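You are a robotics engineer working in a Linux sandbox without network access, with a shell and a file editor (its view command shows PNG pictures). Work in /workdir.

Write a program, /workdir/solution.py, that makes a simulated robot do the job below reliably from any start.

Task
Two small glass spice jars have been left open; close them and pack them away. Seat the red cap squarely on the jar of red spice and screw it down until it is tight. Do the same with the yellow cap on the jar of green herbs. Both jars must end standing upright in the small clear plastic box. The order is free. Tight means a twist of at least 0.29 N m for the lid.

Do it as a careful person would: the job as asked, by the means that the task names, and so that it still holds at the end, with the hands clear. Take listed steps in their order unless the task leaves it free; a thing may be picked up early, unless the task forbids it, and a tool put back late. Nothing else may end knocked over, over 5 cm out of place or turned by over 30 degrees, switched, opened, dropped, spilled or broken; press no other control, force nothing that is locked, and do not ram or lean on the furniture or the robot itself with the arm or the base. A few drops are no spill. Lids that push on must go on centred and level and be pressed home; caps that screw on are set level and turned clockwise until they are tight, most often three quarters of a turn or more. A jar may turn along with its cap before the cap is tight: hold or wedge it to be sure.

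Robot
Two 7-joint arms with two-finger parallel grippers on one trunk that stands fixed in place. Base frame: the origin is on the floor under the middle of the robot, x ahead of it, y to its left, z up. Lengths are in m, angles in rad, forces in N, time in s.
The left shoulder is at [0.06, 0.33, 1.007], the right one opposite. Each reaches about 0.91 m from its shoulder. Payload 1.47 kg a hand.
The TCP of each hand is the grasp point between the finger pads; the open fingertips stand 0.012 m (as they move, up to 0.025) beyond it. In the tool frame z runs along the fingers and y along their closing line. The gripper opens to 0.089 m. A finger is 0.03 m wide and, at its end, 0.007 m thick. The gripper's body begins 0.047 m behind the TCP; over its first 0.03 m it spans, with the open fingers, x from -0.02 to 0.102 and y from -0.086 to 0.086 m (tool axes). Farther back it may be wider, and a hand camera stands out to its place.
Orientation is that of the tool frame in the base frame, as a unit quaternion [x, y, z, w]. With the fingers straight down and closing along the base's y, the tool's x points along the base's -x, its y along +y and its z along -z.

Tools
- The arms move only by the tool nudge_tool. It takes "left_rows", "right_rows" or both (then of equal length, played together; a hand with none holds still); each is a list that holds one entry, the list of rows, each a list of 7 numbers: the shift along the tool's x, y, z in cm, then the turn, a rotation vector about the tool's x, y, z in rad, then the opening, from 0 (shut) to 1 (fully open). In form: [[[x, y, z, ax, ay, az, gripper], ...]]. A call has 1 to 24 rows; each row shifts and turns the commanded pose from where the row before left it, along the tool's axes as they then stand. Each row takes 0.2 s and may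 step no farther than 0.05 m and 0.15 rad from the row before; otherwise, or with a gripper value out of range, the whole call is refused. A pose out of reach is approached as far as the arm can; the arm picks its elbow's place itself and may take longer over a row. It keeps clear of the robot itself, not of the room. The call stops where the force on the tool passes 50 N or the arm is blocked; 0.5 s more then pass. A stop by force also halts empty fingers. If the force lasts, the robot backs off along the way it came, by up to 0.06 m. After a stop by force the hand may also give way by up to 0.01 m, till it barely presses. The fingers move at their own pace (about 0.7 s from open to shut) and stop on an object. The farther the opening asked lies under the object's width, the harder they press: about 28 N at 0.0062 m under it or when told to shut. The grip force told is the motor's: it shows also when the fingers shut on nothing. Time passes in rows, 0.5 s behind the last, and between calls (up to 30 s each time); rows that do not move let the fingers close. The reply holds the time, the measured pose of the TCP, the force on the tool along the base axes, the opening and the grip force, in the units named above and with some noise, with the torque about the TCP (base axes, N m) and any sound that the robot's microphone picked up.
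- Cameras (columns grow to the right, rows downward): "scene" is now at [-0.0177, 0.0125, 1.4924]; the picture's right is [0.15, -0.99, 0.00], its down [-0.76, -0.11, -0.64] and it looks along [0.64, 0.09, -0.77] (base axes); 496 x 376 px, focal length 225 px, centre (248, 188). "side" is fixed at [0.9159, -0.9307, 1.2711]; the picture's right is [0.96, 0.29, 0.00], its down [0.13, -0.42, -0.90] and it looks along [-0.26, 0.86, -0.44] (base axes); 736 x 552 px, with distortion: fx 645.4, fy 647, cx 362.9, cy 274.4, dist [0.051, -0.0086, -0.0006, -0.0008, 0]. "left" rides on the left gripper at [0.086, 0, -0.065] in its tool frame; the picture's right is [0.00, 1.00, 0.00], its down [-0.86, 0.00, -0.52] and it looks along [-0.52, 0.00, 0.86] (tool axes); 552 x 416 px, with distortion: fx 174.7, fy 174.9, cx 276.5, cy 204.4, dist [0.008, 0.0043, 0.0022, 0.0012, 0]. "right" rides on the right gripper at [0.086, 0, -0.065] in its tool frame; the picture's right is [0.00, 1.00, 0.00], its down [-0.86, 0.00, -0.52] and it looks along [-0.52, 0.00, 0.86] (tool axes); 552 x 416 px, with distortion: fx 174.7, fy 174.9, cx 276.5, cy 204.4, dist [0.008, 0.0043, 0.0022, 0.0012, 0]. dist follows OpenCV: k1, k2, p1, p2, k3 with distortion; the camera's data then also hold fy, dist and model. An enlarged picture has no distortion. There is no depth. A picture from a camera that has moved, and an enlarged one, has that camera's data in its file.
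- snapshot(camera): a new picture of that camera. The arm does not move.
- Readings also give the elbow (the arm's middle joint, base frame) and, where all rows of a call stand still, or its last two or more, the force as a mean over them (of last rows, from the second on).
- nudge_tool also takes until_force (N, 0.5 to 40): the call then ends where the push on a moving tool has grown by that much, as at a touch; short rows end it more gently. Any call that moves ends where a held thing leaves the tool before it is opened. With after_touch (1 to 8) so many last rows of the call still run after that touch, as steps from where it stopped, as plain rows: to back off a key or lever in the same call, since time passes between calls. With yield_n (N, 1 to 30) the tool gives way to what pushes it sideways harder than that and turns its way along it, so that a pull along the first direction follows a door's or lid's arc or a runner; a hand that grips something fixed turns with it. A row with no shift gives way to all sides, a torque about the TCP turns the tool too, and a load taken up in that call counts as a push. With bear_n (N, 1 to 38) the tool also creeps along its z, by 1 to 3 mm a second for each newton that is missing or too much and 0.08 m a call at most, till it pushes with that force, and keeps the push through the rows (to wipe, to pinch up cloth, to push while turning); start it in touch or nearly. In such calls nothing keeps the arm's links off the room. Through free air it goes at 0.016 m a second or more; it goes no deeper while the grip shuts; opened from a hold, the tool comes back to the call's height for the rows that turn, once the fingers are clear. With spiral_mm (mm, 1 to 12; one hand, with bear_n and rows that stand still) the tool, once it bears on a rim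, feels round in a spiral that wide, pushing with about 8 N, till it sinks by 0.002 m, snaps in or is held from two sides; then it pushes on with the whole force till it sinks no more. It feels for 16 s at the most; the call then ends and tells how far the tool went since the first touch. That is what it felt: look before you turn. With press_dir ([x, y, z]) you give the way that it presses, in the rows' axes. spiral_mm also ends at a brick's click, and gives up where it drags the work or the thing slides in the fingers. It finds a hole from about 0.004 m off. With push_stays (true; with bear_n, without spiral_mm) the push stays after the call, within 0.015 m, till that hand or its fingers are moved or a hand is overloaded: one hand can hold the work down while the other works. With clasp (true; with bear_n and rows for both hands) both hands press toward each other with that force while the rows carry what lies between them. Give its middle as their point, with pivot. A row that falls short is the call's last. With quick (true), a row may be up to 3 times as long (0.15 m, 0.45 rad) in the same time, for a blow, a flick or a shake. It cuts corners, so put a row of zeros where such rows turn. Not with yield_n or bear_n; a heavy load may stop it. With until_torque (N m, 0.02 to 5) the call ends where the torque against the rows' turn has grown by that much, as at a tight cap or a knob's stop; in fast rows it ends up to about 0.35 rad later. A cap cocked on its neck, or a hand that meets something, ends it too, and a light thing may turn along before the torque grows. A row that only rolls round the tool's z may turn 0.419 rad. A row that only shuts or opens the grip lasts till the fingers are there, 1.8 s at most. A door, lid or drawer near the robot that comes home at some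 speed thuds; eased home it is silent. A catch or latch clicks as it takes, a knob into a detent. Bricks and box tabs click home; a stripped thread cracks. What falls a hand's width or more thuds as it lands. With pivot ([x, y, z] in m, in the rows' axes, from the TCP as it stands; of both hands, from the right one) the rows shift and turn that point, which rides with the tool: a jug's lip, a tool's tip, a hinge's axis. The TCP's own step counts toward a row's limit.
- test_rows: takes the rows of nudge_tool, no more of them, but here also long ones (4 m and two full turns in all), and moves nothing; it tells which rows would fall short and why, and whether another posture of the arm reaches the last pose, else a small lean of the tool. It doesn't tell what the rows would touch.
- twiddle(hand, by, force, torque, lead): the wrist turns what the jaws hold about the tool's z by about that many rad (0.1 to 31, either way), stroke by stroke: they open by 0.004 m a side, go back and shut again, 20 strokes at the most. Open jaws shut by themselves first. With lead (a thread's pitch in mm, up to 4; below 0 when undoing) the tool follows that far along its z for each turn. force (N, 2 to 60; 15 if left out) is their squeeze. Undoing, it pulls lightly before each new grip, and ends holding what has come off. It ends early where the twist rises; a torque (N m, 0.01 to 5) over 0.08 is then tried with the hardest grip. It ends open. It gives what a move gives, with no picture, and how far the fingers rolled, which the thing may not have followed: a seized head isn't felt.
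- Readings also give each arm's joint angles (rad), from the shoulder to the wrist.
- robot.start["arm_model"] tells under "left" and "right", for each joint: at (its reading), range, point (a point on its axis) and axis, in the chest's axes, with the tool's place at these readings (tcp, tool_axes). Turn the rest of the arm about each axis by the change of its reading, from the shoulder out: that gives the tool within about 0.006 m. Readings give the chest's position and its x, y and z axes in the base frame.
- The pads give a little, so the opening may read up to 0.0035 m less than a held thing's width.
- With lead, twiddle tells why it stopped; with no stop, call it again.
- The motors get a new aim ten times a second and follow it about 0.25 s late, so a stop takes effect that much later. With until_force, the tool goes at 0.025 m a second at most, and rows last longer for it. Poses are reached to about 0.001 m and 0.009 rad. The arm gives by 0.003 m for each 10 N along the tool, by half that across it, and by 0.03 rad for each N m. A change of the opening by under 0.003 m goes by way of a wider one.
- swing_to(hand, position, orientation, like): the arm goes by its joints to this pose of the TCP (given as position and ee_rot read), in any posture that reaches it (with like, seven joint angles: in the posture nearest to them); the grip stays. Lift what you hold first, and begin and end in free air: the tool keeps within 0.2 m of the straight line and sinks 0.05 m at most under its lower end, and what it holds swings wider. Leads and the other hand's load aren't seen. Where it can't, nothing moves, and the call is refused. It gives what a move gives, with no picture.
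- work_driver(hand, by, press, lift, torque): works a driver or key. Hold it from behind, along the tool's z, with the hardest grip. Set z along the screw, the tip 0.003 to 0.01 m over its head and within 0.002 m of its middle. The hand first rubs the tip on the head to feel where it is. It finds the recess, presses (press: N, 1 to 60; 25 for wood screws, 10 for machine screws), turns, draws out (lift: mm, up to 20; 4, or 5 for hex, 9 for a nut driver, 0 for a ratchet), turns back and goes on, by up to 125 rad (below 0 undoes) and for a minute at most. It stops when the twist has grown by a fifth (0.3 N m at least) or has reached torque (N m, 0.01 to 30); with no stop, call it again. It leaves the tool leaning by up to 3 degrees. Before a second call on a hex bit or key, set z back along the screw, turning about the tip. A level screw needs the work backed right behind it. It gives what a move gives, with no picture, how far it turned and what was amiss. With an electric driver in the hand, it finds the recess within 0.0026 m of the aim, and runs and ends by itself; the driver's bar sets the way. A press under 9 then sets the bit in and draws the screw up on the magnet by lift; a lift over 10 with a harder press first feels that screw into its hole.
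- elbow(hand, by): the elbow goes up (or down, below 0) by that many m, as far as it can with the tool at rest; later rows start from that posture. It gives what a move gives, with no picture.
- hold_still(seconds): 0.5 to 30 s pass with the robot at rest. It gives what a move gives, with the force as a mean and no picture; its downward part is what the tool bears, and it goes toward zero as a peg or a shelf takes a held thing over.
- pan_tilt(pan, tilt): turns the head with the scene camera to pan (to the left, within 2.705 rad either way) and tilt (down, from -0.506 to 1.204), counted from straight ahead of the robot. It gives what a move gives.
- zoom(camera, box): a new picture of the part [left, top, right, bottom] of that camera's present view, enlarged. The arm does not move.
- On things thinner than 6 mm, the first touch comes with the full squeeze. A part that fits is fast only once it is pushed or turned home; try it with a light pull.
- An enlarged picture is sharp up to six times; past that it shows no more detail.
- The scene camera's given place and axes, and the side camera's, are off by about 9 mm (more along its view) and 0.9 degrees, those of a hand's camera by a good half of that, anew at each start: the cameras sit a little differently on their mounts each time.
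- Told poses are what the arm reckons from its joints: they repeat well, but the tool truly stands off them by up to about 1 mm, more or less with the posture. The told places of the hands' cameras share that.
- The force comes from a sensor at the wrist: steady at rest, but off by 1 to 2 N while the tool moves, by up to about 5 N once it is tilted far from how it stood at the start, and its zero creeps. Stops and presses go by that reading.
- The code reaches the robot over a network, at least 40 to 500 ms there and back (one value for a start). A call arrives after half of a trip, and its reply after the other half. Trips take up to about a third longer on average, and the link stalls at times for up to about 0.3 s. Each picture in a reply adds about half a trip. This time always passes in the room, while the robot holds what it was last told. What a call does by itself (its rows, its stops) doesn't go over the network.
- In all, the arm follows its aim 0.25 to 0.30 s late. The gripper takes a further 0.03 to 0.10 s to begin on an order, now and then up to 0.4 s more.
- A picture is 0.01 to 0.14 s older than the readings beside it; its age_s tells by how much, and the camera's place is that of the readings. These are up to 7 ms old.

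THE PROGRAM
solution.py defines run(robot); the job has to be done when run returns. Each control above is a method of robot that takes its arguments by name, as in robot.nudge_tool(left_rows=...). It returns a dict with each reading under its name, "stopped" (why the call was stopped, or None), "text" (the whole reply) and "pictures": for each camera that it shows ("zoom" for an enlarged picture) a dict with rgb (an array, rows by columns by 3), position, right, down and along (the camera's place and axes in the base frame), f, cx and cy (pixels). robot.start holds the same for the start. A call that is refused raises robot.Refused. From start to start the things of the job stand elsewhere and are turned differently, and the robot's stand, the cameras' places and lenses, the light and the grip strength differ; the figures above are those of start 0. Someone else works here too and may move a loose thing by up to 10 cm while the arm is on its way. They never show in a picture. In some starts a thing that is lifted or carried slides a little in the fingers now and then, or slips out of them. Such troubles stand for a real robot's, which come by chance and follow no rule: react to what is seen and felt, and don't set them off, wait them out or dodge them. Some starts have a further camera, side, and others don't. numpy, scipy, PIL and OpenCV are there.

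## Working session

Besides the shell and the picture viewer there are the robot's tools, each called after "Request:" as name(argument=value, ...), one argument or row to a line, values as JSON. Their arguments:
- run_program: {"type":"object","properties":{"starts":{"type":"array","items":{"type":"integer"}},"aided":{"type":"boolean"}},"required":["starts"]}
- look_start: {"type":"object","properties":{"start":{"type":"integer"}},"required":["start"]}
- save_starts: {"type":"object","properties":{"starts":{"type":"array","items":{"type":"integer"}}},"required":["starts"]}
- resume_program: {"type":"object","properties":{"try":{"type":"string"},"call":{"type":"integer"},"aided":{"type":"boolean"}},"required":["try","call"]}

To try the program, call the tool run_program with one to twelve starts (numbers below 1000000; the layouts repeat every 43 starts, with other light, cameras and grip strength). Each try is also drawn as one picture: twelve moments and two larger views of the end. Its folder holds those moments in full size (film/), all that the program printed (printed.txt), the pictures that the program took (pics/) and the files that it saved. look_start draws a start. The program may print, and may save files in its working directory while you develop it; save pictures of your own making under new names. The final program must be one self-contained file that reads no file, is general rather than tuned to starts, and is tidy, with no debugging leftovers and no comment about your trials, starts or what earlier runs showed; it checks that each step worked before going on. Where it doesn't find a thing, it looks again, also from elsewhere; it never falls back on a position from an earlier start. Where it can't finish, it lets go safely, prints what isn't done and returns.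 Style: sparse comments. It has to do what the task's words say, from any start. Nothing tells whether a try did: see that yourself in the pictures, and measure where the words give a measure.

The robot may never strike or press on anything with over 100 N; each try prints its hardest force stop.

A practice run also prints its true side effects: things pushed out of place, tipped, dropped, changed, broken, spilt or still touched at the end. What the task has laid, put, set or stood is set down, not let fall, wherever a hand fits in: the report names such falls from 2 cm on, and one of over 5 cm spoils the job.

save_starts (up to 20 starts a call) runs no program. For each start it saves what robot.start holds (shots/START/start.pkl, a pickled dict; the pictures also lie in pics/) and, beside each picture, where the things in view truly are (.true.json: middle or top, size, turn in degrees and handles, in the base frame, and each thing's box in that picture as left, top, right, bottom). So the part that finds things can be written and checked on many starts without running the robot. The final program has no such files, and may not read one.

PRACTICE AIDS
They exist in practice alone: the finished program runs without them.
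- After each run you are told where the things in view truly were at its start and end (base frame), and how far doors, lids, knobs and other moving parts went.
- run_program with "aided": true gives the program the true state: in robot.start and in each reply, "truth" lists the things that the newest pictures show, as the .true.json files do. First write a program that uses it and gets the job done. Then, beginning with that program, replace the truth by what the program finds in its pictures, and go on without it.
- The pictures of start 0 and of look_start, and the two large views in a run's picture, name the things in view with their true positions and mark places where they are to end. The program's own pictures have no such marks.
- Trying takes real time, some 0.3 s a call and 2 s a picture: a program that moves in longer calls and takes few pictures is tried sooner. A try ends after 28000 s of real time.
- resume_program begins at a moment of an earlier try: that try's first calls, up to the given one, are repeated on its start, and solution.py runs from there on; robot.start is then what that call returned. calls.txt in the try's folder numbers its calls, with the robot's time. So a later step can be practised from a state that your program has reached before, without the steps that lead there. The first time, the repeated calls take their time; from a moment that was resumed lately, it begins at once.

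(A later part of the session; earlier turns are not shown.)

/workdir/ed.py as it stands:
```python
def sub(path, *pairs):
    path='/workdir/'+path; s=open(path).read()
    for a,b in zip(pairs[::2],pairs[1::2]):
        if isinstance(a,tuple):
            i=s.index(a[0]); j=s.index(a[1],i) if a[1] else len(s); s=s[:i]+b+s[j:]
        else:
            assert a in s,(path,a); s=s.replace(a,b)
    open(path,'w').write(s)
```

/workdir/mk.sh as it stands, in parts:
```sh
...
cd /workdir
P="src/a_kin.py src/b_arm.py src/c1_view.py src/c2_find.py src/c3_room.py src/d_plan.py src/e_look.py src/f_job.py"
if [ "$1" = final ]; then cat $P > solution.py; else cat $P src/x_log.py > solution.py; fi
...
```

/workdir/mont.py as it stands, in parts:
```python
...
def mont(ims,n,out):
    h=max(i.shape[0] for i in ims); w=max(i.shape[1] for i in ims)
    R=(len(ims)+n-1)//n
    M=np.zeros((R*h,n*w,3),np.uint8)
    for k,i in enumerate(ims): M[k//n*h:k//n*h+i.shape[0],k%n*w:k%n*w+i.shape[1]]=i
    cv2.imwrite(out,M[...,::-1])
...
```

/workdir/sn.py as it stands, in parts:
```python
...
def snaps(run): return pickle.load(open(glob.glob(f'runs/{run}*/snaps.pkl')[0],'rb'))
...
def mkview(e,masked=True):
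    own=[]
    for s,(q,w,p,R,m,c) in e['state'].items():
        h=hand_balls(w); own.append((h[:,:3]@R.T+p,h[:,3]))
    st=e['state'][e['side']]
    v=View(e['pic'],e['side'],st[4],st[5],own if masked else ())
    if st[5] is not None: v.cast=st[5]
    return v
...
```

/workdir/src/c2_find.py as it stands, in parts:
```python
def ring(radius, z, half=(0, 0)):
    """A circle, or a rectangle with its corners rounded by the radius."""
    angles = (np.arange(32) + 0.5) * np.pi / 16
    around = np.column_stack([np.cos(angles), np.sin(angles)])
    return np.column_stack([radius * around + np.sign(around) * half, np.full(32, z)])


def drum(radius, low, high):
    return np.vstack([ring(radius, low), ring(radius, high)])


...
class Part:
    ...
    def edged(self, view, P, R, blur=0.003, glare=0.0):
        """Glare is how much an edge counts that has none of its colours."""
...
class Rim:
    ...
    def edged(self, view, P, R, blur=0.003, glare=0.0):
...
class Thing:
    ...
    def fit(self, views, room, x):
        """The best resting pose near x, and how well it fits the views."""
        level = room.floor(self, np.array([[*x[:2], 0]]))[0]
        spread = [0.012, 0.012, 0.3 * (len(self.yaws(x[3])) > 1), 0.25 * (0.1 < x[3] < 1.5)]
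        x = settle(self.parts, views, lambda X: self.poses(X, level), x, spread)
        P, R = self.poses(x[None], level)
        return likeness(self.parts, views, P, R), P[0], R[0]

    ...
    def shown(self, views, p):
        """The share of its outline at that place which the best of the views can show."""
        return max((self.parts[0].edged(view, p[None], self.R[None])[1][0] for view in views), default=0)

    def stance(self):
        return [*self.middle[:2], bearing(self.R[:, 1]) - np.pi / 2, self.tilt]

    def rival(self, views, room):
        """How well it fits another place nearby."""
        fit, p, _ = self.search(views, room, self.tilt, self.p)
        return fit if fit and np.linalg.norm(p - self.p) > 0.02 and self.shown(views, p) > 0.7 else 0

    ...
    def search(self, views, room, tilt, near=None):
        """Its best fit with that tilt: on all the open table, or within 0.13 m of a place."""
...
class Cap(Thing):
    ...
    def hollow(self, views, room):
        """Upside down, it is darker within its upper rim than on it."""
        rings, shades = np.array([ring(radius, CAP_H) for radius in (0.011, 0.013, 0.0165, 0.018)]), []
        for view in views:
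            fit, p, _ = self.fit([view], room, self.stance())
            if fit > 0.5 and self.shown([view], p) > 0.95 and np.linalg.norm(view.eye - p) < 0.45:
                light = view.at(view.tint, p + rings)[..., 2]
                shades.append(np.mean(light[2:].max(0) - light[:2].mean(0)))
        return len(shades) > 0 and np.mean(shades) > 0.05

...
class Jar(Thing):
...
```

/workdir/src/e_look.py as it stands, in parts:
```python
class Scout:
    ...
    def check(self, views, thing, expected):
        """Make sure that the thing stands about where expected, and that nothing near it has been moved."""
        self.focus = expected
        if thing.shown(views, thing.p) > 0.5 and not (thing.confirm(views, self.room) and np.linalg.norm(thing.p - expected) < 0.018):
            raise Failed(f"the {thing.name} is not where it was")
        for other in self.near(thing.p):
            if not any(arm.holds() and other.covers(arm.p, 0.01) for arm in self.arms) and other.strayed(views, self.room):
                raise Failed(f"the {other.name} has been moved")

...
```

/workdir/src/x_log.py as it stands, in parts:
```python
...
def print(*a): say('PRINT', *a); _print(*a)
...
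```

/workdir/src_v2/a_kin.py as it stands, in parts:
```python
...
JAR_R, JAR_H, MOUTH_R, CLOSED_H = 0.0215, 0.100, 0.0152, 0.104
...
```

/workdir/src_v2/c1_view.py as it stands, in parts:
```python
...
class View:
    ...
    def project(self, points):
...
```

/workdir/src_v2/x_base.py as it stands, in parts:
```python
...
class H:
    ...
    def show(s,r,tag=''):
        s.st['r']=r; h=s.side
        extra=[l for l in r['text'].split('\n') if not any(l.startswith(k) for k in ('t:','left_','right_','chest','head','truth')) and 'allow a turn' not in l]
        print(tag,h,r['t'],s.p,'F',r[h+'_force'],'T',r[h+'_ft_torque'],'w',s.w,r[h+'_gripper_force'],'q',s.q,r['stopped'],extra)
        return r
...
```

Request:
run_program(
  starts=[103,107,109,112,114,115,116,117],
)

```text
start 103: the program ran to its end; ended at 620 s after 265 calls; force stops 0; side effects: none; picture: runs/026_start103/film.png
truly, at the start (base frame, m): paprika jar middle [0.706, -0.003, 0.81], turned -46.0 degrees; oregano jar middle [0.506, 0.045, 0.81], turned 1.0 degrees; food box top [0.841, -0.234, 0.764], turned 32.0 degrees; lid middle [0.431, 0.191, 0.769], turned -45.0 degrees; lid middle [0.643, -0.035, 0.769], turned -45.0 degrees; left table drawer middle [0.636, 0.141, 0.661], slid to 0.0 (shut 0.0, open 0.32); serving plate middle [0.619, 0.442, 0.772], turned -45.0 degrees
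truly, at the end (base frame, m): paprika jar middle [0.813, -0.252, 0.814], turned -46.0 degrees; oregano jar middle [0.871, -0.215, 0.814], turned -27.0 degrees; food box top [0.841, -0.234, 0.764], turned 32.0 degrees; serving plate middle [0.619, 0.442, 0.772], turned -45.0 degrees
truly, parts that move: left table drawer slides from 0 (shut) to 320 (open) mm: 0 at the start, 0 to 0 on the way, 0 at the end; less heat key slides from 0 (shut) to 2 (open) mm: -0 at the start, -0 to -0 on the way, -0 at the end; dial turns from 0 (shut) to 355 (open) degrees: 0 at the start, 0 to 0 on the way, 0 at the end; more heat key slides from 0 (shut) to 2 (open) mm: -0 at the start, -0 to -0 on the way, -0 at the end; hob power key slides from 0 (shut) to 2 (open) mm: -0 at the start, -0 to -0 on the way, -0 at the end

start 107: the program ran to its end; ended at 712 s after 329 calls; force stops 0; side effects: none; picture: runs/026_start107/film.png
truly, at the start (base frame, m): paprika jar middle [0.528, -0.044, 0.81], turned -22.0 degrees; oregano jar middle [0.49, 0.057, 0.81], turned -151.0 degrees; food box top [0.897, -0.281, 0.764], turned 8.0 degrees; lid middle [0.431, 0.12, 0.769], turned -45.0 degrees; lid middle [0.644, -0.106, 0.769], turned -45.0 degrees; serving plate middle [0.619, 0.371, 0.772], turned -45.0 degrees; left table drawer middle [0.636, 0.07, 0.661], slid to 0.0 (shut 0.0, open 0.32)
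truly, at the end (base frame, m): paprika jar middle [0.914, -0.279, 0.814], turned -18.0 degrees; oregano jar middle [0.856, -0.287, 0.814], turned -155.0 degrees; food box top [0.897, -0.281, 0.764], turned 8.0 degrees; serving plate middle [0.619, 0.371, 0.772], turned -45.0 degrees
truly, parts that move: left table drawer slides from 0 (shut) to 320 (open) mm: 0 at the start, 0 to 0 on the way, 0 at the end; less heat key slides from 0 (shut) to 2 (open) mm: -0 at the start, -0 to -0 on the way, -0 at the end; dial turns from 0 (shut) to 355 (open) degrees: 0 at the start, 0 to 0 on the way, 0 at the end; more heat key slides from 0 (shut) to 2 (open) mm: -0 at the start, -0 to -0 on the way, -0 at the end; hob power key slides from 0 (shut) to 2 (open) mm: -0 at the start, -0 to -0 on the way, -0 at the end
Looking again: the jar of herbs has been moved.
Looking again: the jar of herbs has been moved.

start 109: the program ran to its end; ended at 515 s after 249 calls; force stops 0; side effects: none; picture: runs/026_start109/film.png
truly, at the start (base frame, m): paprika jar middle [0.636, -0.186, 0.81], turned 32.0 degrees; oregano jar middle [0.585, 0.058, 0.81], turned -12.0 degrees; food box top [0.79, -0.278, 0.764], turned -116.0 degrees; lid middle [0.431, 0.12, 0.769], turned -45.0 degrees; lid middle [0.644, -0.106, 0.769], turned -45.0 degrees; food box middle [0.79, -0.278, 0.79], turned -116.0 degrees
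truly, at the end (base frame, m): paprika jar middle [0.796, -0.263, 0.814], turned 15.0 degrees; oregano jar middle [0.773, -0.311, 0.814], turned -13.0 degrees; food box top [0.79, -0.278, 0.764], turned -116.0 degrees; serving plate middle [0.619, 0.371, 0.772], turned -45.0 degrees
truly, parts that move: less heat key slides from 0 (shut) to 2 (open) mm: -0 at the start, -0 to -0 on the way, -0 at the end; left table drawer slides from 0 (shut) to 320 (open) mm: 0 at the start, 0 to 0 on the way, 0 at the end; dial turns from 0 (shut) to 355 (open) degrees: 0 at the start, 0 to 0 on the way, 0 at the end; more heat key slides from 0 (shut) to 2 (open) mm: -0 at the start, -0 to -0 on the way, -0 at the end; hob power key slides from 0 (shut) to 2 (open) mm: -0 at the start, -0 to -0 on the way, -0 at the end

start 112: the program ran to its end; ended at 580 s after 266 calls; force stops 0; side effects: none; picture: runs/026_start112/film.png
truly, at the start (base frame, m): paprika jar middle [0.509, 0.011, 0.81], turned -19.0 degrees; oregano jar middle [0.346, 0.112, 0.81], turned -179.0 degrees; food box top [0.843, -0.209, 0.764], turned 143.0 degrees; lid middle [0.396, 0.156, 0.769], turned -45.0 degrees; serving plate middle [0.583, 0.407, 0.772], turned -45.0 degrees; lid middle [0.608, -0.071, 0.769], turned -45.0 degrees; glass pan lid middle [0.803, 0.18, 0.796], turned -15.0 degrees; left table drawer middle [0.6, 0.105, 0.661], slid to 0.0 (shut 0.0, open 0.32); dial middle [0.804, 0.429, 0.808], turned to 0.0 degrees (shut 0.0, open 355.0); kitchen timer middle [0.804, 0.429, 0.777], turned -33.0 degrees
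truly, at the end (base frame, m): paprika jar middle [0.859, -0.22, 0.814], turned -29.0 degrees; oregano jar middle [0.812, -0.187, 0.814], turned 151.0 degrees; food box top [0.843, -0.209, 0.764], turned 143.0 degrees; serving plate middle [0.583, 0.407, 0.772], turned -45.0 degrees
truly, parts that move: left table drawer slides from 0 (shut) to 320 (open) mm: 0 at the start, 0 to 0 on the way, 0 at the end; dial turns from 0 (shut) to 355 (open) degrees: 0 at the start, 0 to 0 on the way, 0 at the end; less heat key slides from 0 (shut) to 2 (open) mm: -0 at the start, -0 to -0 on the way, -0 at the end; more heat key slides from 0 (shut) to 2 (open) mm: -0 at the start, -0 to -0 on the way, -0 at the end; hob power key slides from 0 (shut) to 2 (open) mm: -0 at the start, -0 to -0 on the way, -0 at the end

start 114: the program ran to its end; ended at 512 s after 243 calls; force stops 0; side effects: none; picture: runs/026_start114/film.png
truly, at the start (base frame, m): paprika jar middle [0.605, 0.096, 0.81], turned 102.0 degrees; oregano jar middle [0.573, 0.182, 0.81], turned -43.0 degrees; food box top [0.834, -0.209, 0.764], turned 64.0 degrees; lid middle [0.431, 0.191, 0.769], turned -45.0 degrees; lid middle [0.643, -0.035, 0.769], turned -45.0 degrees; serving plate middle [0.619, 0.442, 0.772], turned -45.0 degrees
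truly, at the end (base frame, m): paprika jar middle [0.842, -0.192, 0.814], turned 57.0 degrees; oregano jar middle [0.816, -0.246, 0.814], turned -42.0 degrees; food box top [0.834, -0.209, 0.764], turned 64.0 degrees; serving plate middle [0.619, 0.442, 0.772], turned -45.0 degrees
truly, parts that move: less heat key slides from 0 (shut) to 2 (open) mm: -0 at the start, -0 to -0 on the way, -0 at the end; left table drawer slides from 0 (shut) to 320 (open) mm: 0 at the start, 0 to 0 on the way, 0 at the end; dial turns from 0 (shut) to 355 (open) degrees: 0 at the start, 0 to 0 on the way, 0 at the end; more heat key slides from 0 (shut) to 2 (open) mm: -0 at the start, -0 to -0 on the way, -0 at the end; hob power key slides from 0 (shut) to 2 (open) mm: -0 at the start, -0 to -0 on the way, -0 at the end

start 115: the program ran to its end; ended at 462 s after 238 calls; force stops 0; side effects: none; picture: runs/026_start115/film.png
truly, at the start (base frame, m): paprika jar middle [0.615, -0.024, 0.81], turned -95.0 degrees; oregano jar middle [0.494, -0.008, 0.81], turned -74.0 degrees; food box top [0.752, -0.283, 0.764], turned 103.0 degrees; lid middle [0.431, 0.05, 0.769], turned -45.0 degrees; lid middle [0.644, -0.177, 0.769], turned -45.0 degrees; serving plate middle [0.619, 0.301, 0.772], turned -45.0 degrees; food box middle [0.752, -0.283, 0.79], turned 103.0 degrees; left table drawer middle [0.636, 0.0, 0.661], slid to 0.0 (shut 0.0, open 0.32)
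truly, at the end (base frame, m): paprika jar middle [0.742, -0.246, 0.814], turned -95.0 degrees; oregano jar middle [0.756, -0.309, 0.814], turned -74.0 degrees; food box top [0.752, -0.283, 0.764], turned 103.0 degrees
truly, parts that move: left table drawer slides from 0 (shut) to 320 (open) mm: 0 at the start, 0 to 0 on the way, 0 at the end; less heat key slides from 0 (shut) to 2 (open) mm: -0 at the start, -0 to -0 on the way, -0 at the end; dial turns from 0 (shut) to 355 (open) degrees: 0 at the start, 0 to 0 on the way, 0 at the end; more heat key slides from 0 (shut) to 2 (open) mm: -0 at the start, -0 to -0 on the way, -0 at the end

start 116: the program ran to its end; ended at 511 s after 243 calls; force stops 0; side effects: none; picture: runs/026_start116/film.png
truly, at the start (base frame, m): paprika jar middle [0.542, -0.082, 0.81], turned 122.0 degrees; oregano jar middle [0.46, 0.033, 0.81], turned 47.0 degrees; food box top [0.837, -0.224, 0.764], turned -21.0 degrees; lid middle [0.431, 0.12, 0.769], turned -45.0 degrees; lid middle [0.644, -0.106, 0.769], turned -45.0 degrees
truly, at the end (base frame, m): paprika jar middle [0.852, -0.232, 0.814], turned 122.0 degrees; oregano jar middle [0.799, -0.211, 0.814], turned 31.0 degrees; food box top [0.837, -0.224, 0.764], turned -21.0 degrees; serving plate middle [0.619, 0.371, 0.772], turned -45.0 degrees
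truly, parts that move: less heat key slides from 0 (shut) to 2 (open) mm: -0 at the start, -0 to -0 on the way, -0 at the end; left table drawer slides from 0 (shut) to 320 (open) mm: 0 at the start, 0 to 0 on the way, 0 at the end; dial turns from 0 (shut) to 355 (open) degrees: 0 at the start, 0 to 0 on the way, 0 at the end; more heat key slides from 0 (shut) to 2 (open) mm: -0 at the start, -0 to -0 on the way, -0 at the end; hob power key slides from 0 (shut) to 2 (open) mm: -0 at the start, -0 to -0 on the way, -0 at the end

start 117: the program ran to its end; ended at 571 s after 234 calls; force stops 0; side effects: none; picture: runs/026_start117/film.png
truly, at the start (base frame, m): paprika jar middle [0.518, -0.028, 0.81], turned -121.0 degrees; oregano jar middle [0.549, 0.073, 0.81], turned -43.0 degrees; food box top [0.794, -0.261, 0.764], turned -114.0 degrees; lid middle [0.431, 0.12, 0.769], turned -45.0 degrees; lid middle [0.644, -0.106, 0.769], turned -45.0 degrees; serving plate middle [0.619, 0.371, 0.772], turned -45.0 degrees; food box middle [0.794, -0.261, 0.79], turned -114.0 degrees; left table drawer middle [0.636, 0.07, 0.661], slid to 0.0 (shut 0.0, open 0.32)
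truly, at the end (base frame, m): paprika jar middle [0.802, -0.245, 0.814], turned -156.0 degrees; oregano jar middle [0.778, -0.296, 0.814], turned -39.0 degrees; food box top [0.794, -0.261, 0.764], turned -114.0 degrees; serving plate middle [0.619, 0.371, 0.772], turned -45.0 degrees
truly, parts that move: left table drawer slides from 0 (shut) to 320 (open) mm: 0 at the start, 0 to 0 on the way, 0 at the end; less heat key slides from 0 (shut) to 2 (open) mm: -0 at the start, -0 to -0 on the way, -0 at the end; dial turns from 0 (shut) to 355 (open) degrees: 0 at the start, 0 to 0 on the way, 0 at the end; more heat key slides from 0 (shut) to 2 (open) mm: -0 at the start, -0 to -0 on the way, -0 at the end; hob power key slides from 0 (shut) to 2 (open) mm: -0 at the start, -0 to -0 on the way, -0 at the end
```

```bash
cd /workdir && for s in 103 107 109 112 114 115 116 117; do echo "== $s"; grep -E "screw|PRINT|ABORT|FALSE|strayed|REFUSED|text" runs/026_start$s/log.txt | cut -c1-260 | sed -E 's/(turned [0-9.]+ z [0-9.]+).* ([^ ]+ [^ ]+ [^ ]+) *$/\1 ... \2/'; done; ls runs/026_start107 runs/026_start107/film
```

```text
== 103
[ 178 #68 s16]    text nudge_tool ['the left tool went since the first touch: [0.0001, -0.0027, 0.0]']
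[ 240 #105 s16] screw turned 4.51 z 88.3 ... 93:0.35 91:0.36 90:0.40
[ 454 #184 s32]    text nudge_tool ['the left tool went since the first touch: [0.0007, -0.0003, -0.0113]']
[ 520 #225 s32] screw turned 4.67 z 88.0 ... -25:0.35 -27:0.36 -28:0.37
== 107
[ 118 #55 s14] strayed jar of herbs - 
[ 118 #55 s14] PRINT Looking again: the jar of herbs has been moved.
[ 203 #91 s22] strayed jar of herbs - 
[ 203 #91 s22] PRINT Looking again: the jar of herbs has been moved.
[ 320 #139 s32]    text nudge_tool ['the right tool went since the first touch: [-0.0033, -0.001, -0.0113]']
[ 375 #175 s32] screw turned 4.63 z 87.5 ... 8:0.29 7:0.32 5:0.35
[ 603 #286 s45] screw turned 4.58 z 85.5 ... 80:0.35 79:0.36 78:0.38
== 109
[ 146 #67 s16]    text nudge_tool ['the right tool went since the first touch: [-0.0034, 0.0011, -0.0113]']
[ 203 #106 s16] screw turned 4.66 z 87.7 ... -32:0.36 -34:0.38 -35:0.39
[ 347 #171 s29]    text nudge_tool ['the left tool went since the first touch: [-0.0003, -0.0034, 0.0001]']
[ 401 #205 s29] screw turned 4.54 z 88.8 ... 65:0.32 64:0.34 62:0.39
== 112
[ 199 #107 s16] screw turned 4.74 z 85.6 ... 17:0.37 16:0.37 15:0.40
[ 418 #188 s32]    text nudge_tool ['the left tool went since the first touch: [-0.0001, -0.0002, -0.0112]']
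[ 471 #220 s32] screw turned 4.52 z 85.0 ... 133:0.34 132:0.36 130:0.39
== 114
[ 148 #68 s16]    text nudge_tool ['the left tool went since the first touch: [-0.0021, -0.0001, -0.0115]']
[ 204 #104 s16] screw turned 4.62 z 85.1 ... 39:0.31 37:0.36 36:0.38
[ 341 #165 s29]    text nudge_tool ['the left tool went since the first touch: [-0.0018, -0.0002, -0.0114]']
[ 399 #201 s29] screw turned 4.55 z 85.0 ... 72:0.36 71:0.37 69:0.41
== 115
[ 183 #97 s16] screw turned 4.53 z 88.0 ... 79:0.33 78:0.35 76:0.38
[ 319 #159 s29]    text nudge_tool ['the right tool went since the first touch: [-0.0039, 0.0, -0.0115]']
[ 374 #197 s29] screw turned 4.66 z 85.2 ... -34:0.36 -36:0.37 -37:0.39
== 116
[ 197 #100 s16] screw turned 4.63 z 85.7 ... 6:0.33 4:0.35 3:0.39
[ 296 #136 s22] REFUSED swing_to swing_to was refused: it found no way there; nothing moved [0.4, -0.32, 0.1, 1.96, -1.18, 1.77, 2.13] [0.26, 0.05, 0.77, 1.88, -2.01, 1.86, 2.14] left
[ 397 #194 s29] screw turned 4.53 z 87.6 ... -20:0.33 -21:0.36 -22:0.38
== 117
[ 232 #103 s16] screw turned 4.65 z 84.2 ... -6:0.35 -7:0.36 -8:0.38
[ 448 #194 s29] screw turned 4.53 z 86.2 ... 80:0.34 79:0.35 78:0.38
runs/026_start107:
calls.txt
film
film.png
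log.txt
pics
printed.txt
snaps.pkl
solution.py
w

runs/026_start107/film:
00_0s.png
01_27s.png
02_55s.png
03_100s.png
04_125s.png
05_172s.png
06_232s.png
07_302s.png
08_377s.png
09_467s.png
10_581s.png
11_712s.png
```

View /workdir/runs/026_start107/film.png

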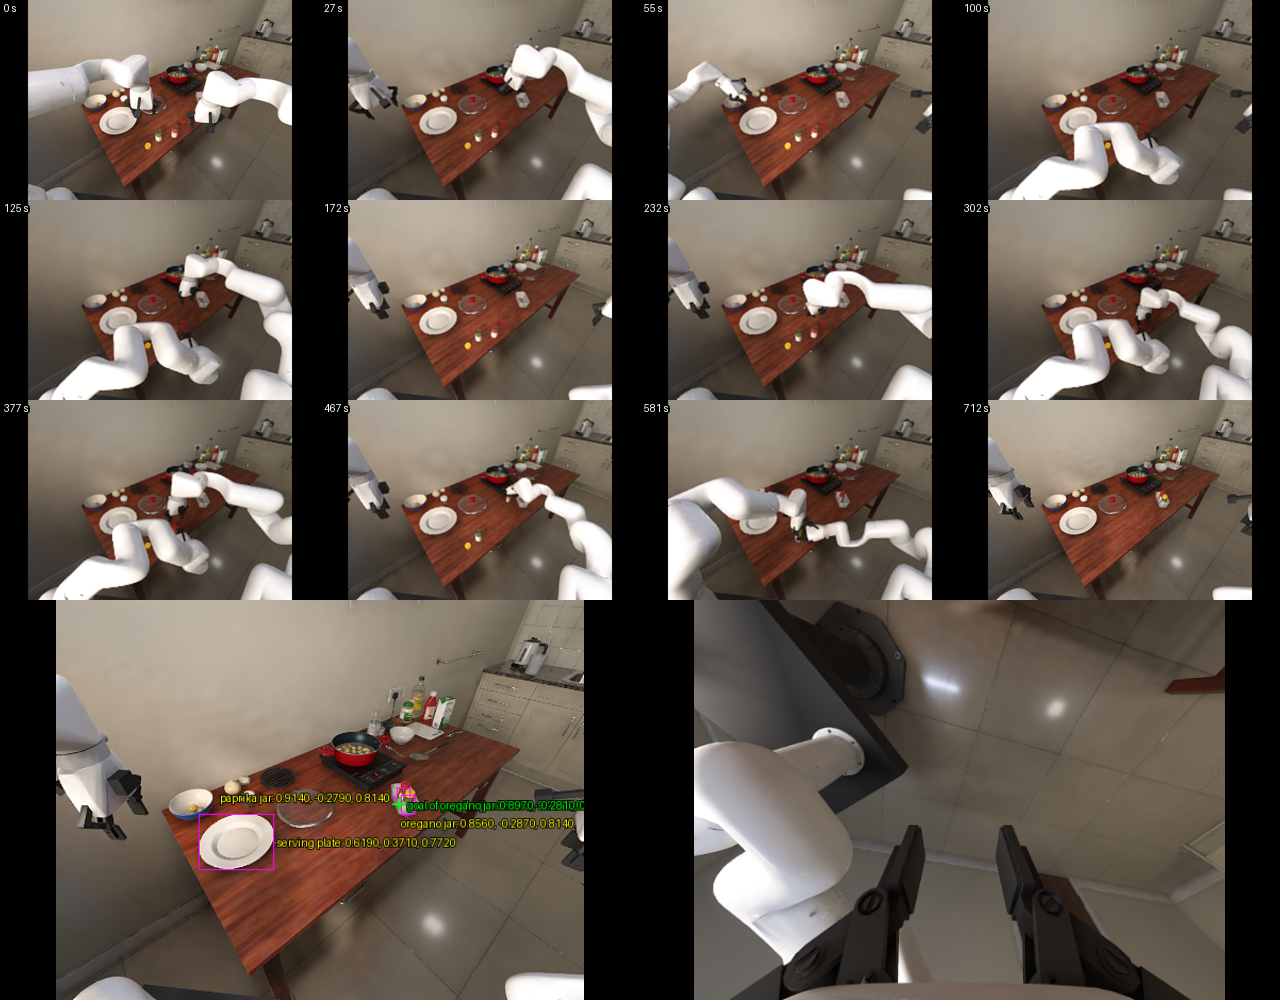

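```bash
cd /workdir && sed -n 1,40p runs/026_start107/log.txt | cut -c1-200; cat sn.py; cat cr.py
```

```text
[  65 #38 s9] find box 0.73 - 
[  65 #38 s9] find red cap 0.76 - 
[  65 #38 s9] find yellow cap 0.82 - 
[  65 #38 s9] find jar of spice 0.44 - 
[  65 #38 s9] find jar of herbs 0.64 - 
[  65 #38 s9] survey level 0.7588 (23s)
[  94 #44 s10] confirm jar of spice 0.45 - 
[ 100 #46 s11] confirm jar of spice 0.60 - 
[ 106 #48 s11] take jar of spice left pitch 10 z 49 ease 1.00 w 0.0422 F 24.9 force [-1.   1.5  0.4] 
[ 106 #49 s12] mouth - body [-1.5  0.   0. ] 
[ 113 #53 s13] confirm red cap 0.52 - 
[ 118 #55 s14] confirm red cap 0.74 - 
[ 118 #55 s14] strayed jar of herbs - 
[ 118 #55 s14] PRINT Looking again: the jar of herbs has been moved.
[ 154 #75 s17] find red cap 0.79 - 
[ 154 #75 s17] find jar of spice 0.55 - (6s)
[ 154 #75 s17] find jar of herbs 0.67 - (6s)
[ 179 #80 s18] confirm jar of spice 0.46 - 
[ 185 #82 s19] confirm jar of spice 0.59 - 
[ 190 #84 s19] take jar of spice left pitch 10 z 50 ease 1.00 w 0.0422 F 24.3 force [-1.   1.4  0.3] 
[ 190 #85 s20] mouth - body [-1.5  0.5  0. ] 
[ 198 #89 s21] confirm red cap 0.55 - 
[ 203 #91 s22] confirm red cap 0.73 - 
[ 203 #91 s22] strayed jar of herbs - 
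[ 203 #91 s22] PRINT Looking again: the jar of herbs has been moved.
[ 238 #110 s25] find red cap 0.79 - 
[ 238 #110 s25] find jar of spice 0.53 - (5s)
[ 238 #110 s25] find jar of herbs 0.66 - (6s)
[ 255 #111 s25] POSTURE right [-1.38, 1.47, 2.59, 1.89, -0.96, 2.45, -1.76] [-1.88, 1.11, 2.4, 1.97, -0.74, 2.02, -2.12]
[ 272 #116 s26] confirm jar of spice 0.44 - 
[ 279 #118 s27] confirm jar of spice 0.58 - 
[ 284 #120 s27] take jar of spice left pitch 10 z 49 ease 1.00 w 0.0415 F 24.6 force [-1.1  2.   0.1] 
[ 284 #121 s28] mouth - body [-2.  0.  0.] 
[ 294 #126 s29] confirm red cap 0.53 - 
[ 298 #128 s30] confirm red cap 0.73 - 
[ 303 #130 s30] take red cap right pitch 90 z 27 ease 0.97 w 0.0388 F 24.5 force [-0.1  0.4 -0.2] 
[ 311 #136 s32] refit red cap 0.63 d [ 0.  -0.6  0. ] err - -> - 
[ 314 #138 s32] lower True z 126.9 
[ 320 #139 s32]    text nudge_tool ['the right tool went since the first touch: [-0.0033, -0.001, -0.0113]']
[ 320 #139 s32] seat z 89.0 force [0.5 0.  0.3] err - 
"""sn.py RUN ncols idx... : montage of a run's snapshots with the true outlines"""
from dev import *
exec(boot('a_kin','b_arm','c1_view','c2_find'))
START=pickle.load(open('shots/0/start.pkl','rb'))
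def snaps(run): return pickle.load(open(glob.glob(f'runs/{run}*/snaps.pkl')[0],'rb'))
CH={s:Chain(START,s) for s in ('left','right')}
def mkview(e,masked=True):
    own=[]
    for s,(q,w,p,R,m,c) in e['state'].items():
        h=hand_balls(w); own.append((h[:,:3]@R.T+p,h[:,3]))
    st=e['state'][e['side']]
    v=View(e['pic'],e['side'],st[4],st[5],own if masked else ())
    if st[5] is not None: v.cast=st[5]
    return v
if __name__=='__main__':
    S=snaps(sys.argv[1]); ims=[]; print(len(S))
    for k in map(int,sys.argv[3:]):
        e=S[k]; v=mkview(e); im=v.rgb.copy(); im[v.open<0.5]=im[v.open<0.5]*0.8+[0,0,40]; im=im.astype(np.uint8)
        for t in e['truth'] or []:
            if t['name']=='lid': c=drum(CAP_R,-0.009,0.009)
            elif t['name'].endswith('jar'): c=np.vstack([drum(JAR_R,-0.05,0.017),ring(0.0168,0.05)])
            else: continue
            if os.environ.get('NO'): continue
            for x,y in v.project(c+t['centre'])[::2]: cv2.circle(im,(int(x*16),int(y*16)),10,(0,255,255),-1,16,4)
        cv2.putText(im,f"{k%len(S)} {e['side']} {e['t']}",(5,20),0,0.6,(0,255,0),2); ims.append(im)
    mont(ims,int(sys.argv[2]),'v/a.png')
"""cr.py name half ncols RUN:idx,idx ... : enlarged crops about a thing's true place"""
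from sn import *
name, half, ncols = sys.argv[1], float(sys.argv[2]), int(sys.argv[3]); ims=[]
for spec in sys.argv[4:]:
    run, idx = spec.split(':')[:2]; S=snaps(run); near=np.array(eval(spec.split(':')[2])) if spec.count(':')>1 else None
    for k in map(int, idx.split(',')):
        e=S[k]; v=mkview(e); c=[t for t in e['truth'] or [] if t['name'].startswith(name) and 'centre' in t]
        c=[t for t in c if name!='lid' or t['centre'][2]<0.8] or c
        if not c: print('none',run,k); continue
        if near is not None: c.sort(key=lambda t:np.linalg.norm(np.array(t['centre'][:2])-near))
        p=np.array(c[0]['centre']); x,y=v.project(p[None])[0]; d=np.linalg.norm(p-v.eye); h=int(half*v.f[0]/((p-v.eye)@v.axes[:,2]))+2
        im=cv2.getRectSubPix(e['pic']['rgb'],(2*h,2*h),(float(x),float(y))); im=cv2.resize(im,(240,240),interpolation=cv2.INTER_CUBIC)
        cv2.putText(im,f"{run[-2:]} {k} d{d:.2f} t{c[0].get('tilt')}",(3,14),0,0.45,(0,255,0),1); ims.append(im)
mont(ims,ncols,'v/a.png')
```

```bash
cd /workdir && cat > t40.py <<'EOF'
from sn import *
exec(open('src/c3_room.py').read())
S=snaps('026_start107'); ims=[]
class Rm:
    level=0.7588; edge=bulky=None
    def floor(s,t,p): return np.array([s.level])
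    def read(s,c,X): return np.full(len(X),0.1)
for k in (13,14,22,30):
    e=S[k]; v=mkview(e); im=v.rgb.copy(); im[v.open<0.5]=im[v.open<0.5]*0.8+[0,0,60]; im=im.astype(np.uint8)
    j=Jar('herbs',Cap('yellow')); j.p=np.array([0.49,0.057,0.7588])
    f=j.fit([v],Rm(),j.stance()); r=j.search([v],Rm(),0,j.p)
    print(k,'own',round(f[0],2),'shown',round(j.shown([v],j.p),2),'rival',round(r[0],2),r[1], r[1] is not None and j.shown([v],r[1]))
    for p,col in ((j.p,(0,255,255)),(r[1],(255,0,255))):
        if p is None: continue
        for x,y in v.project(np.vstack([drum(JAR_R,0,0.067),ring(0.0168,0.1)])+p)[::2]: cv2.circle(im,(int(x*16),int(y*16)),10,col,-1,16,4)
    ims.append(im)
mont(ims,2,'v/a.png')
EOF
python3 t40.py
```

```text
13 own 0.41 shown 1.0 rival 0.41 [0.486784 0.060816 0.7588  ] 1.0
14 own 0.0 shown 0.59 rival 0.45 [0.5731504 0.0085824 0.7588   ] 0.9560547
22 own 0.0 shown 0.62 rival 0.47 [0.5628048 0.011992  0.7588   ] 0.9653101
30 own 0.0 shown 0.62 rival 0.47 [0.56084 0.01148 0.7588 ] 0.9719324
```

View /workdir/v/a.png

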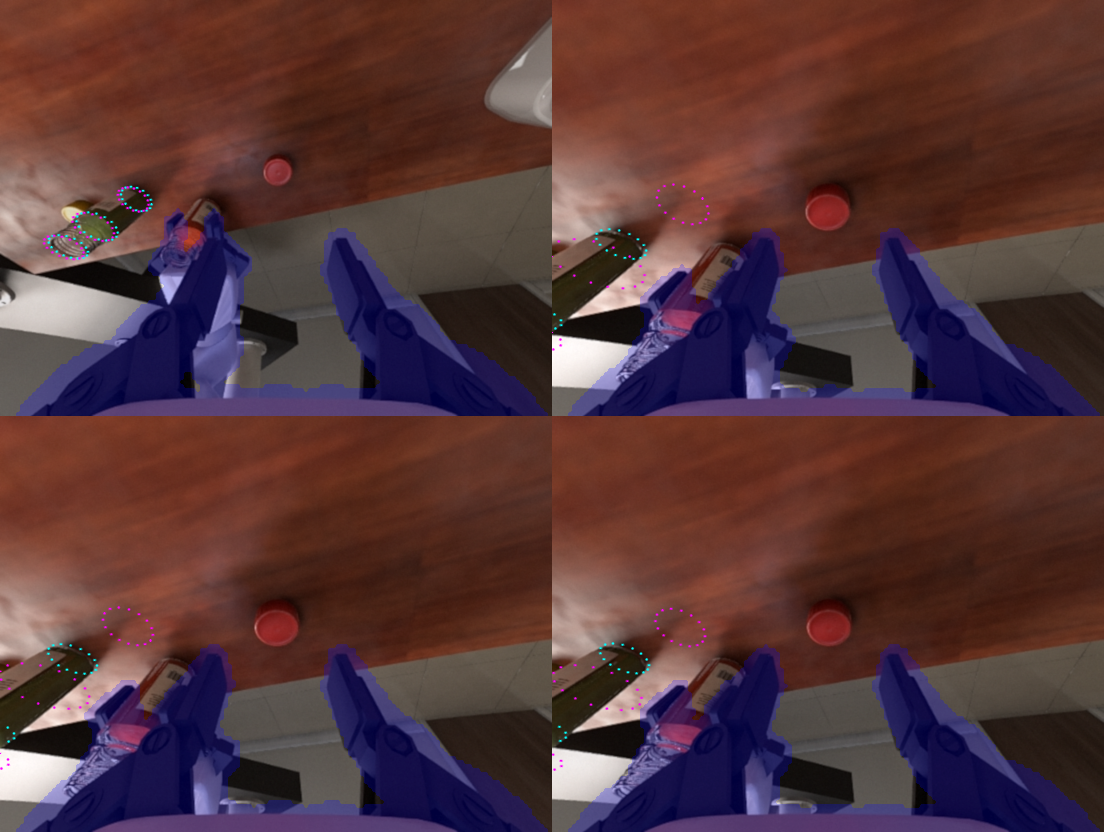

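```bash
cd /workdir && cat > endv.py <<'EOF'
"""endv.py BATCH : the last two hand pictures of each run, cropped about the middle"""
import sys, glob, os, json, cv2, numpy as np
ims=[]
for d in sorted(glob.glob(f'runs/{sys.argv[1]}_start*')):
    fs=sorted(f for f in glob.glob(d+'/pics/*.png') if f.endswith(('left.png','right.png')))[-2:]
    for f in fs:
        im=cv2.imread(f); c=im[208-75+38:208+75+38,276-80:276+80]
        c=cv2.resize(c,(320,300),interpolation=cv2.INTER_CUBIC)
        cv2.putText(c,d.split('start')[1],(3,16),0,0.55,(0,255,0),2); ims.append(c)
while len(ims)%4: ims.append(np.zeros_like(ims[0]))
cv2.imwrite('v/a.png',np.vstack([np.hstack(ims[i:i+4]) for i in range(0,len(ims),4)]))
EOF
ls runs/026_start107/pics | tail -5; python3 endv.py 026
```

```text
365_right.png
368_right.json
368_right.png
371_right.json
371_right.png
```

View /workdir/v/a.png

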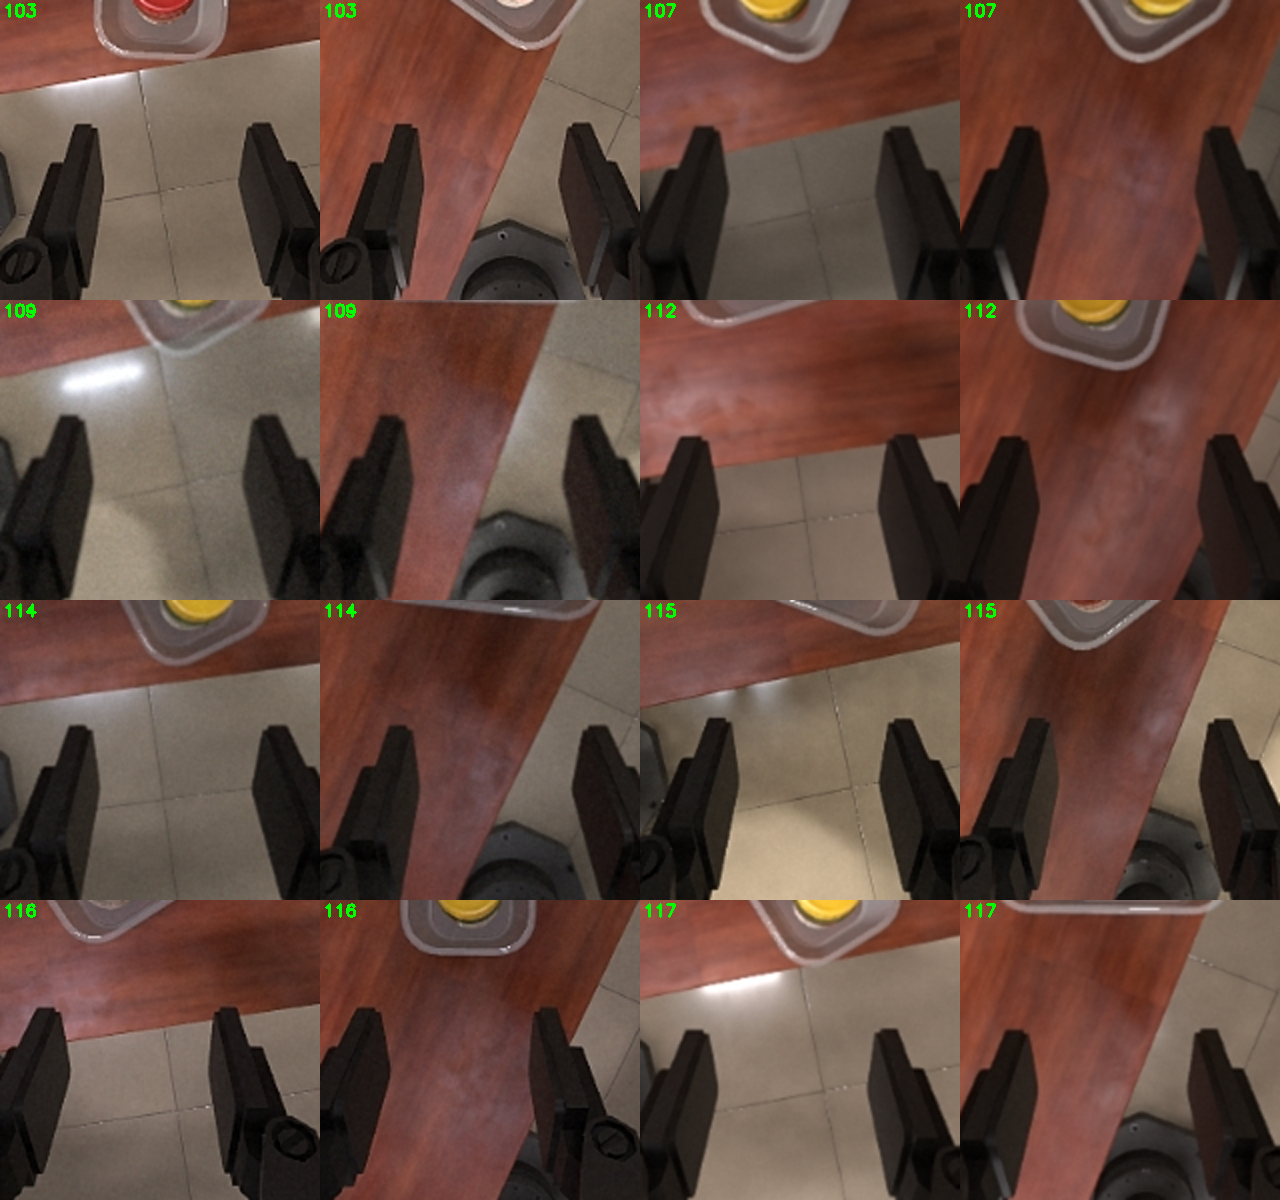

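```bash
cd /workdir && sed -i 's/c=im\[208-75+38:208+75+38,276-80:276+80\]/c=im[75:195,276-64:276+64]/' endv.py && python3 endv.py 026
```

```text
(no output)
```

View /workdir/v/a.png

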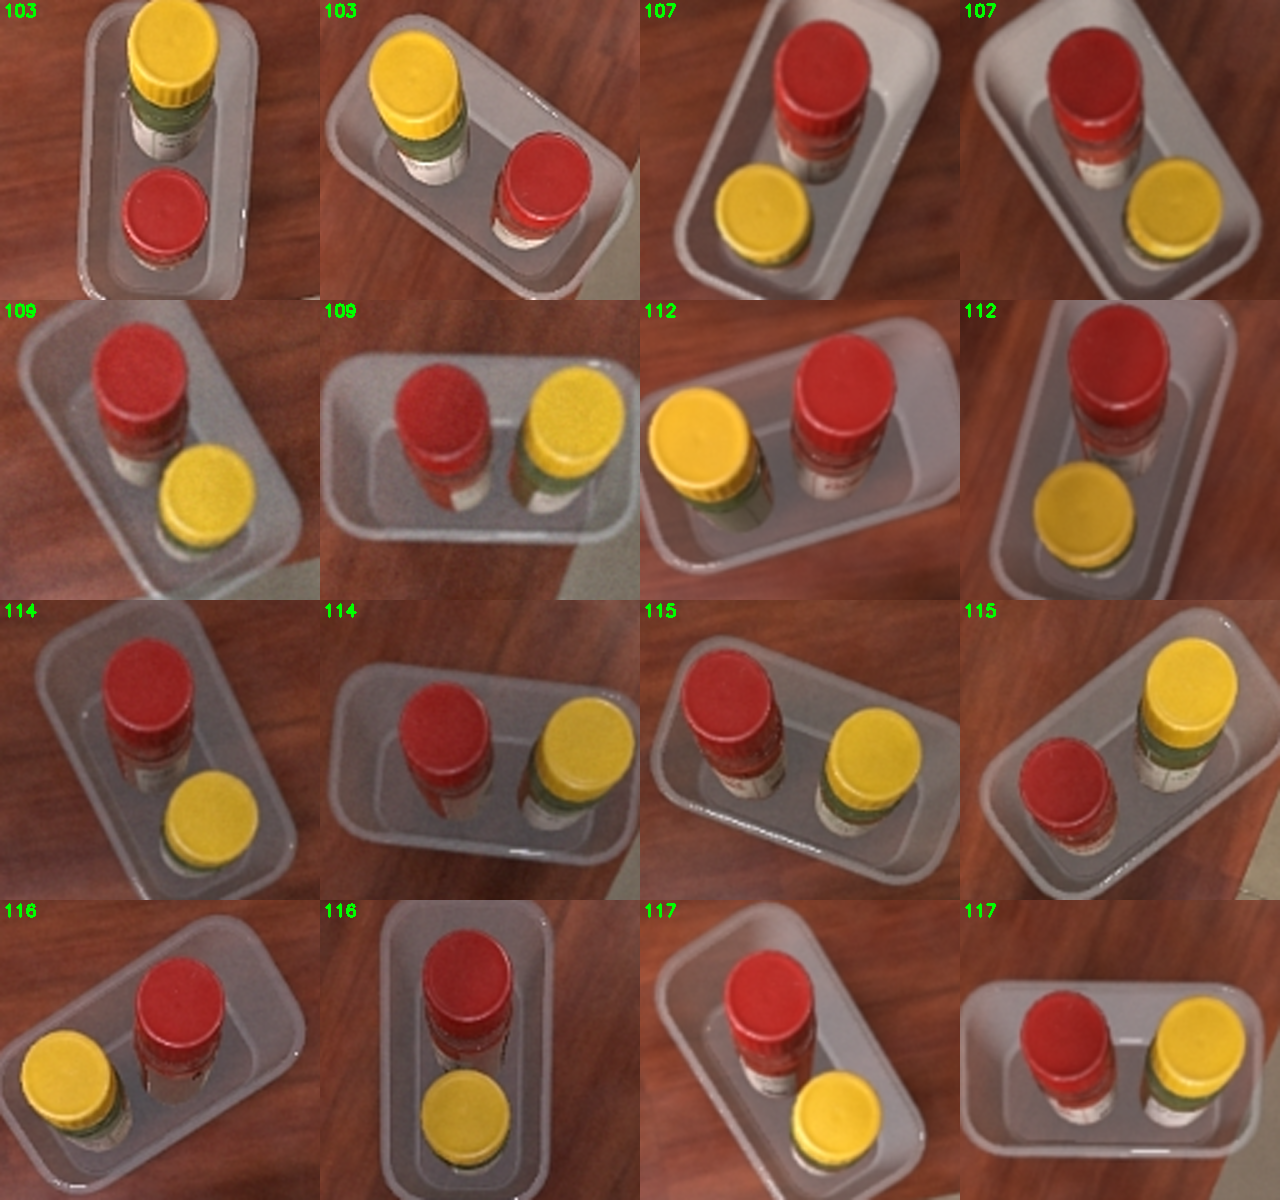

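```bash
cd /workdir && cat > tq.py <<'EOF'
import sys,glob,re
for d in sorted(glob.glob(f'runs/{sys.argv[1]}_start*')):
    out=[]
    for l in open(d+'/log.txt'):
        if ' screw ' in l:
            w=[(int(a),float(b)) for a,b in re.findall(r'(-?\d+):(-?[\d.]+)',l)]
            k=max(i for i in range(len(w)) if i==0 or ((w[i][0]-w[i-1][0]+180)%360-180)>3)
            out.append(f"turned {l.split('turned ')[1][:4]} rest {w[k][1]:+.2f} net {w[-1][1]-w[k][1]:.2f}")
    print(d[5:],' | '.join(out))
EOF
python3 tq.py 026
cat > e1.py <<'EOF'
from ed import sub
sub('src/c2_find.py',
'''        """The share of its outline at that place which the best of the views can show."""
        return max((self.parts[0].edged(view, p[None], self.R[None])[1][0] for view in views), default=0)
''','''        """For each of its parts at that place, the share of the outline which the best of the views can show."""
        return [max((part.edged(view, p[None], self.R[None])[1][0] for view in views), default=0) for part in self.parts]
''',
'self.shown(views, p) > 0.7 else 0','min(self.shown(views, p)) > 0.65 else 0',
'self.shown([view], p) > 0.95','self.shown([view], p)[0] > 0.95')
sub('src/e_look.py','thing.shown(views, thing.p) > 0.5','thing.shown(views, thing.p)[0] > 0.5')
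EOF
python3 e1.py && grep -n "shown(" src/*.py | cut -c1-120; sed -i "s/round(j.shown(\[v\],j.p),2)/np.round(j.shown([v],j.p),2)/" t40.py; python3 t40.py; ./mk.sh
```

```text
026_start103 turned 4.51 rest -0.01 net 0.41 | turned 4.67 rest -0.01 net 0.38
026_start107 turned 4.63 rest -0.03 net 0.38 | turned 4.58 rest -0.01 net 0.39
026_start109 turned 4.66 rest +0.01 net 0.38 | turned 4.54 rest -0.01 net 0.40
026_start112 turned 4.74 rest +0.00 net 0.40 | turned 4.52 rest +0.01 net 0.38
026_start114 turned 4.62 rest +0.00 net 0.38 | turned 4.55 rest +0.00 net 0.41
026_start115 turned 4.53 rest -0.01 net 0.39 | turned 4.66 rest +0.00 net 0.39
026_start116 turned 4.63 rest -0.01 net 0.40 | turned 4.53 rest +0.00 net 0.38
026_start117 turned 4.65 rest +0.00 net 0.38 | turned 4.53 rest +0.00 net 0.38
src/c2_find.py:148:    def shown(self, views, p):
src/c2_find.py:158:        return fit if fit and np.linalg.norm(p - self.p) > 0.02 and min(self.shown(views, p)) > 0.65 
src/c2_find.py:245:            if fit > 0.5 and self.shown([view], p)[0] > 0.95 and np.linalg.norm(view.eye - p) < 0.45:
src/e_look.py:25:        if thing.shown(views, thing.p)[0] > 0.5 and not (thing.confirm(views, self.room) and np.linalg.
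13 own 0.41 shown [1. 1.] rival 0.41 [0.486784 0.060816 0.7588  ] [np.float32(1.0), np.float32(1.0)]
14 own 0.0 shown [0.59 0.  ] rival 0.45 [0.5731504 0.0085824 0.7588   ] [np.float32(0.9560547), np.float32(0.1875)]
22 own 0.0 shown [0.62 0.  ] rival 0.47 [0.5628048 0.011992  0.7588   ] [np.float32(0.9653101), np.float32(0.1875)]
30 own 0.0 shown [0.62 0.  ] rival 0.47 [0.56084 0.01148 0.7588 ] [np.float32(0.9719324), np.float32(0.21875)]
1801 solution.py
```

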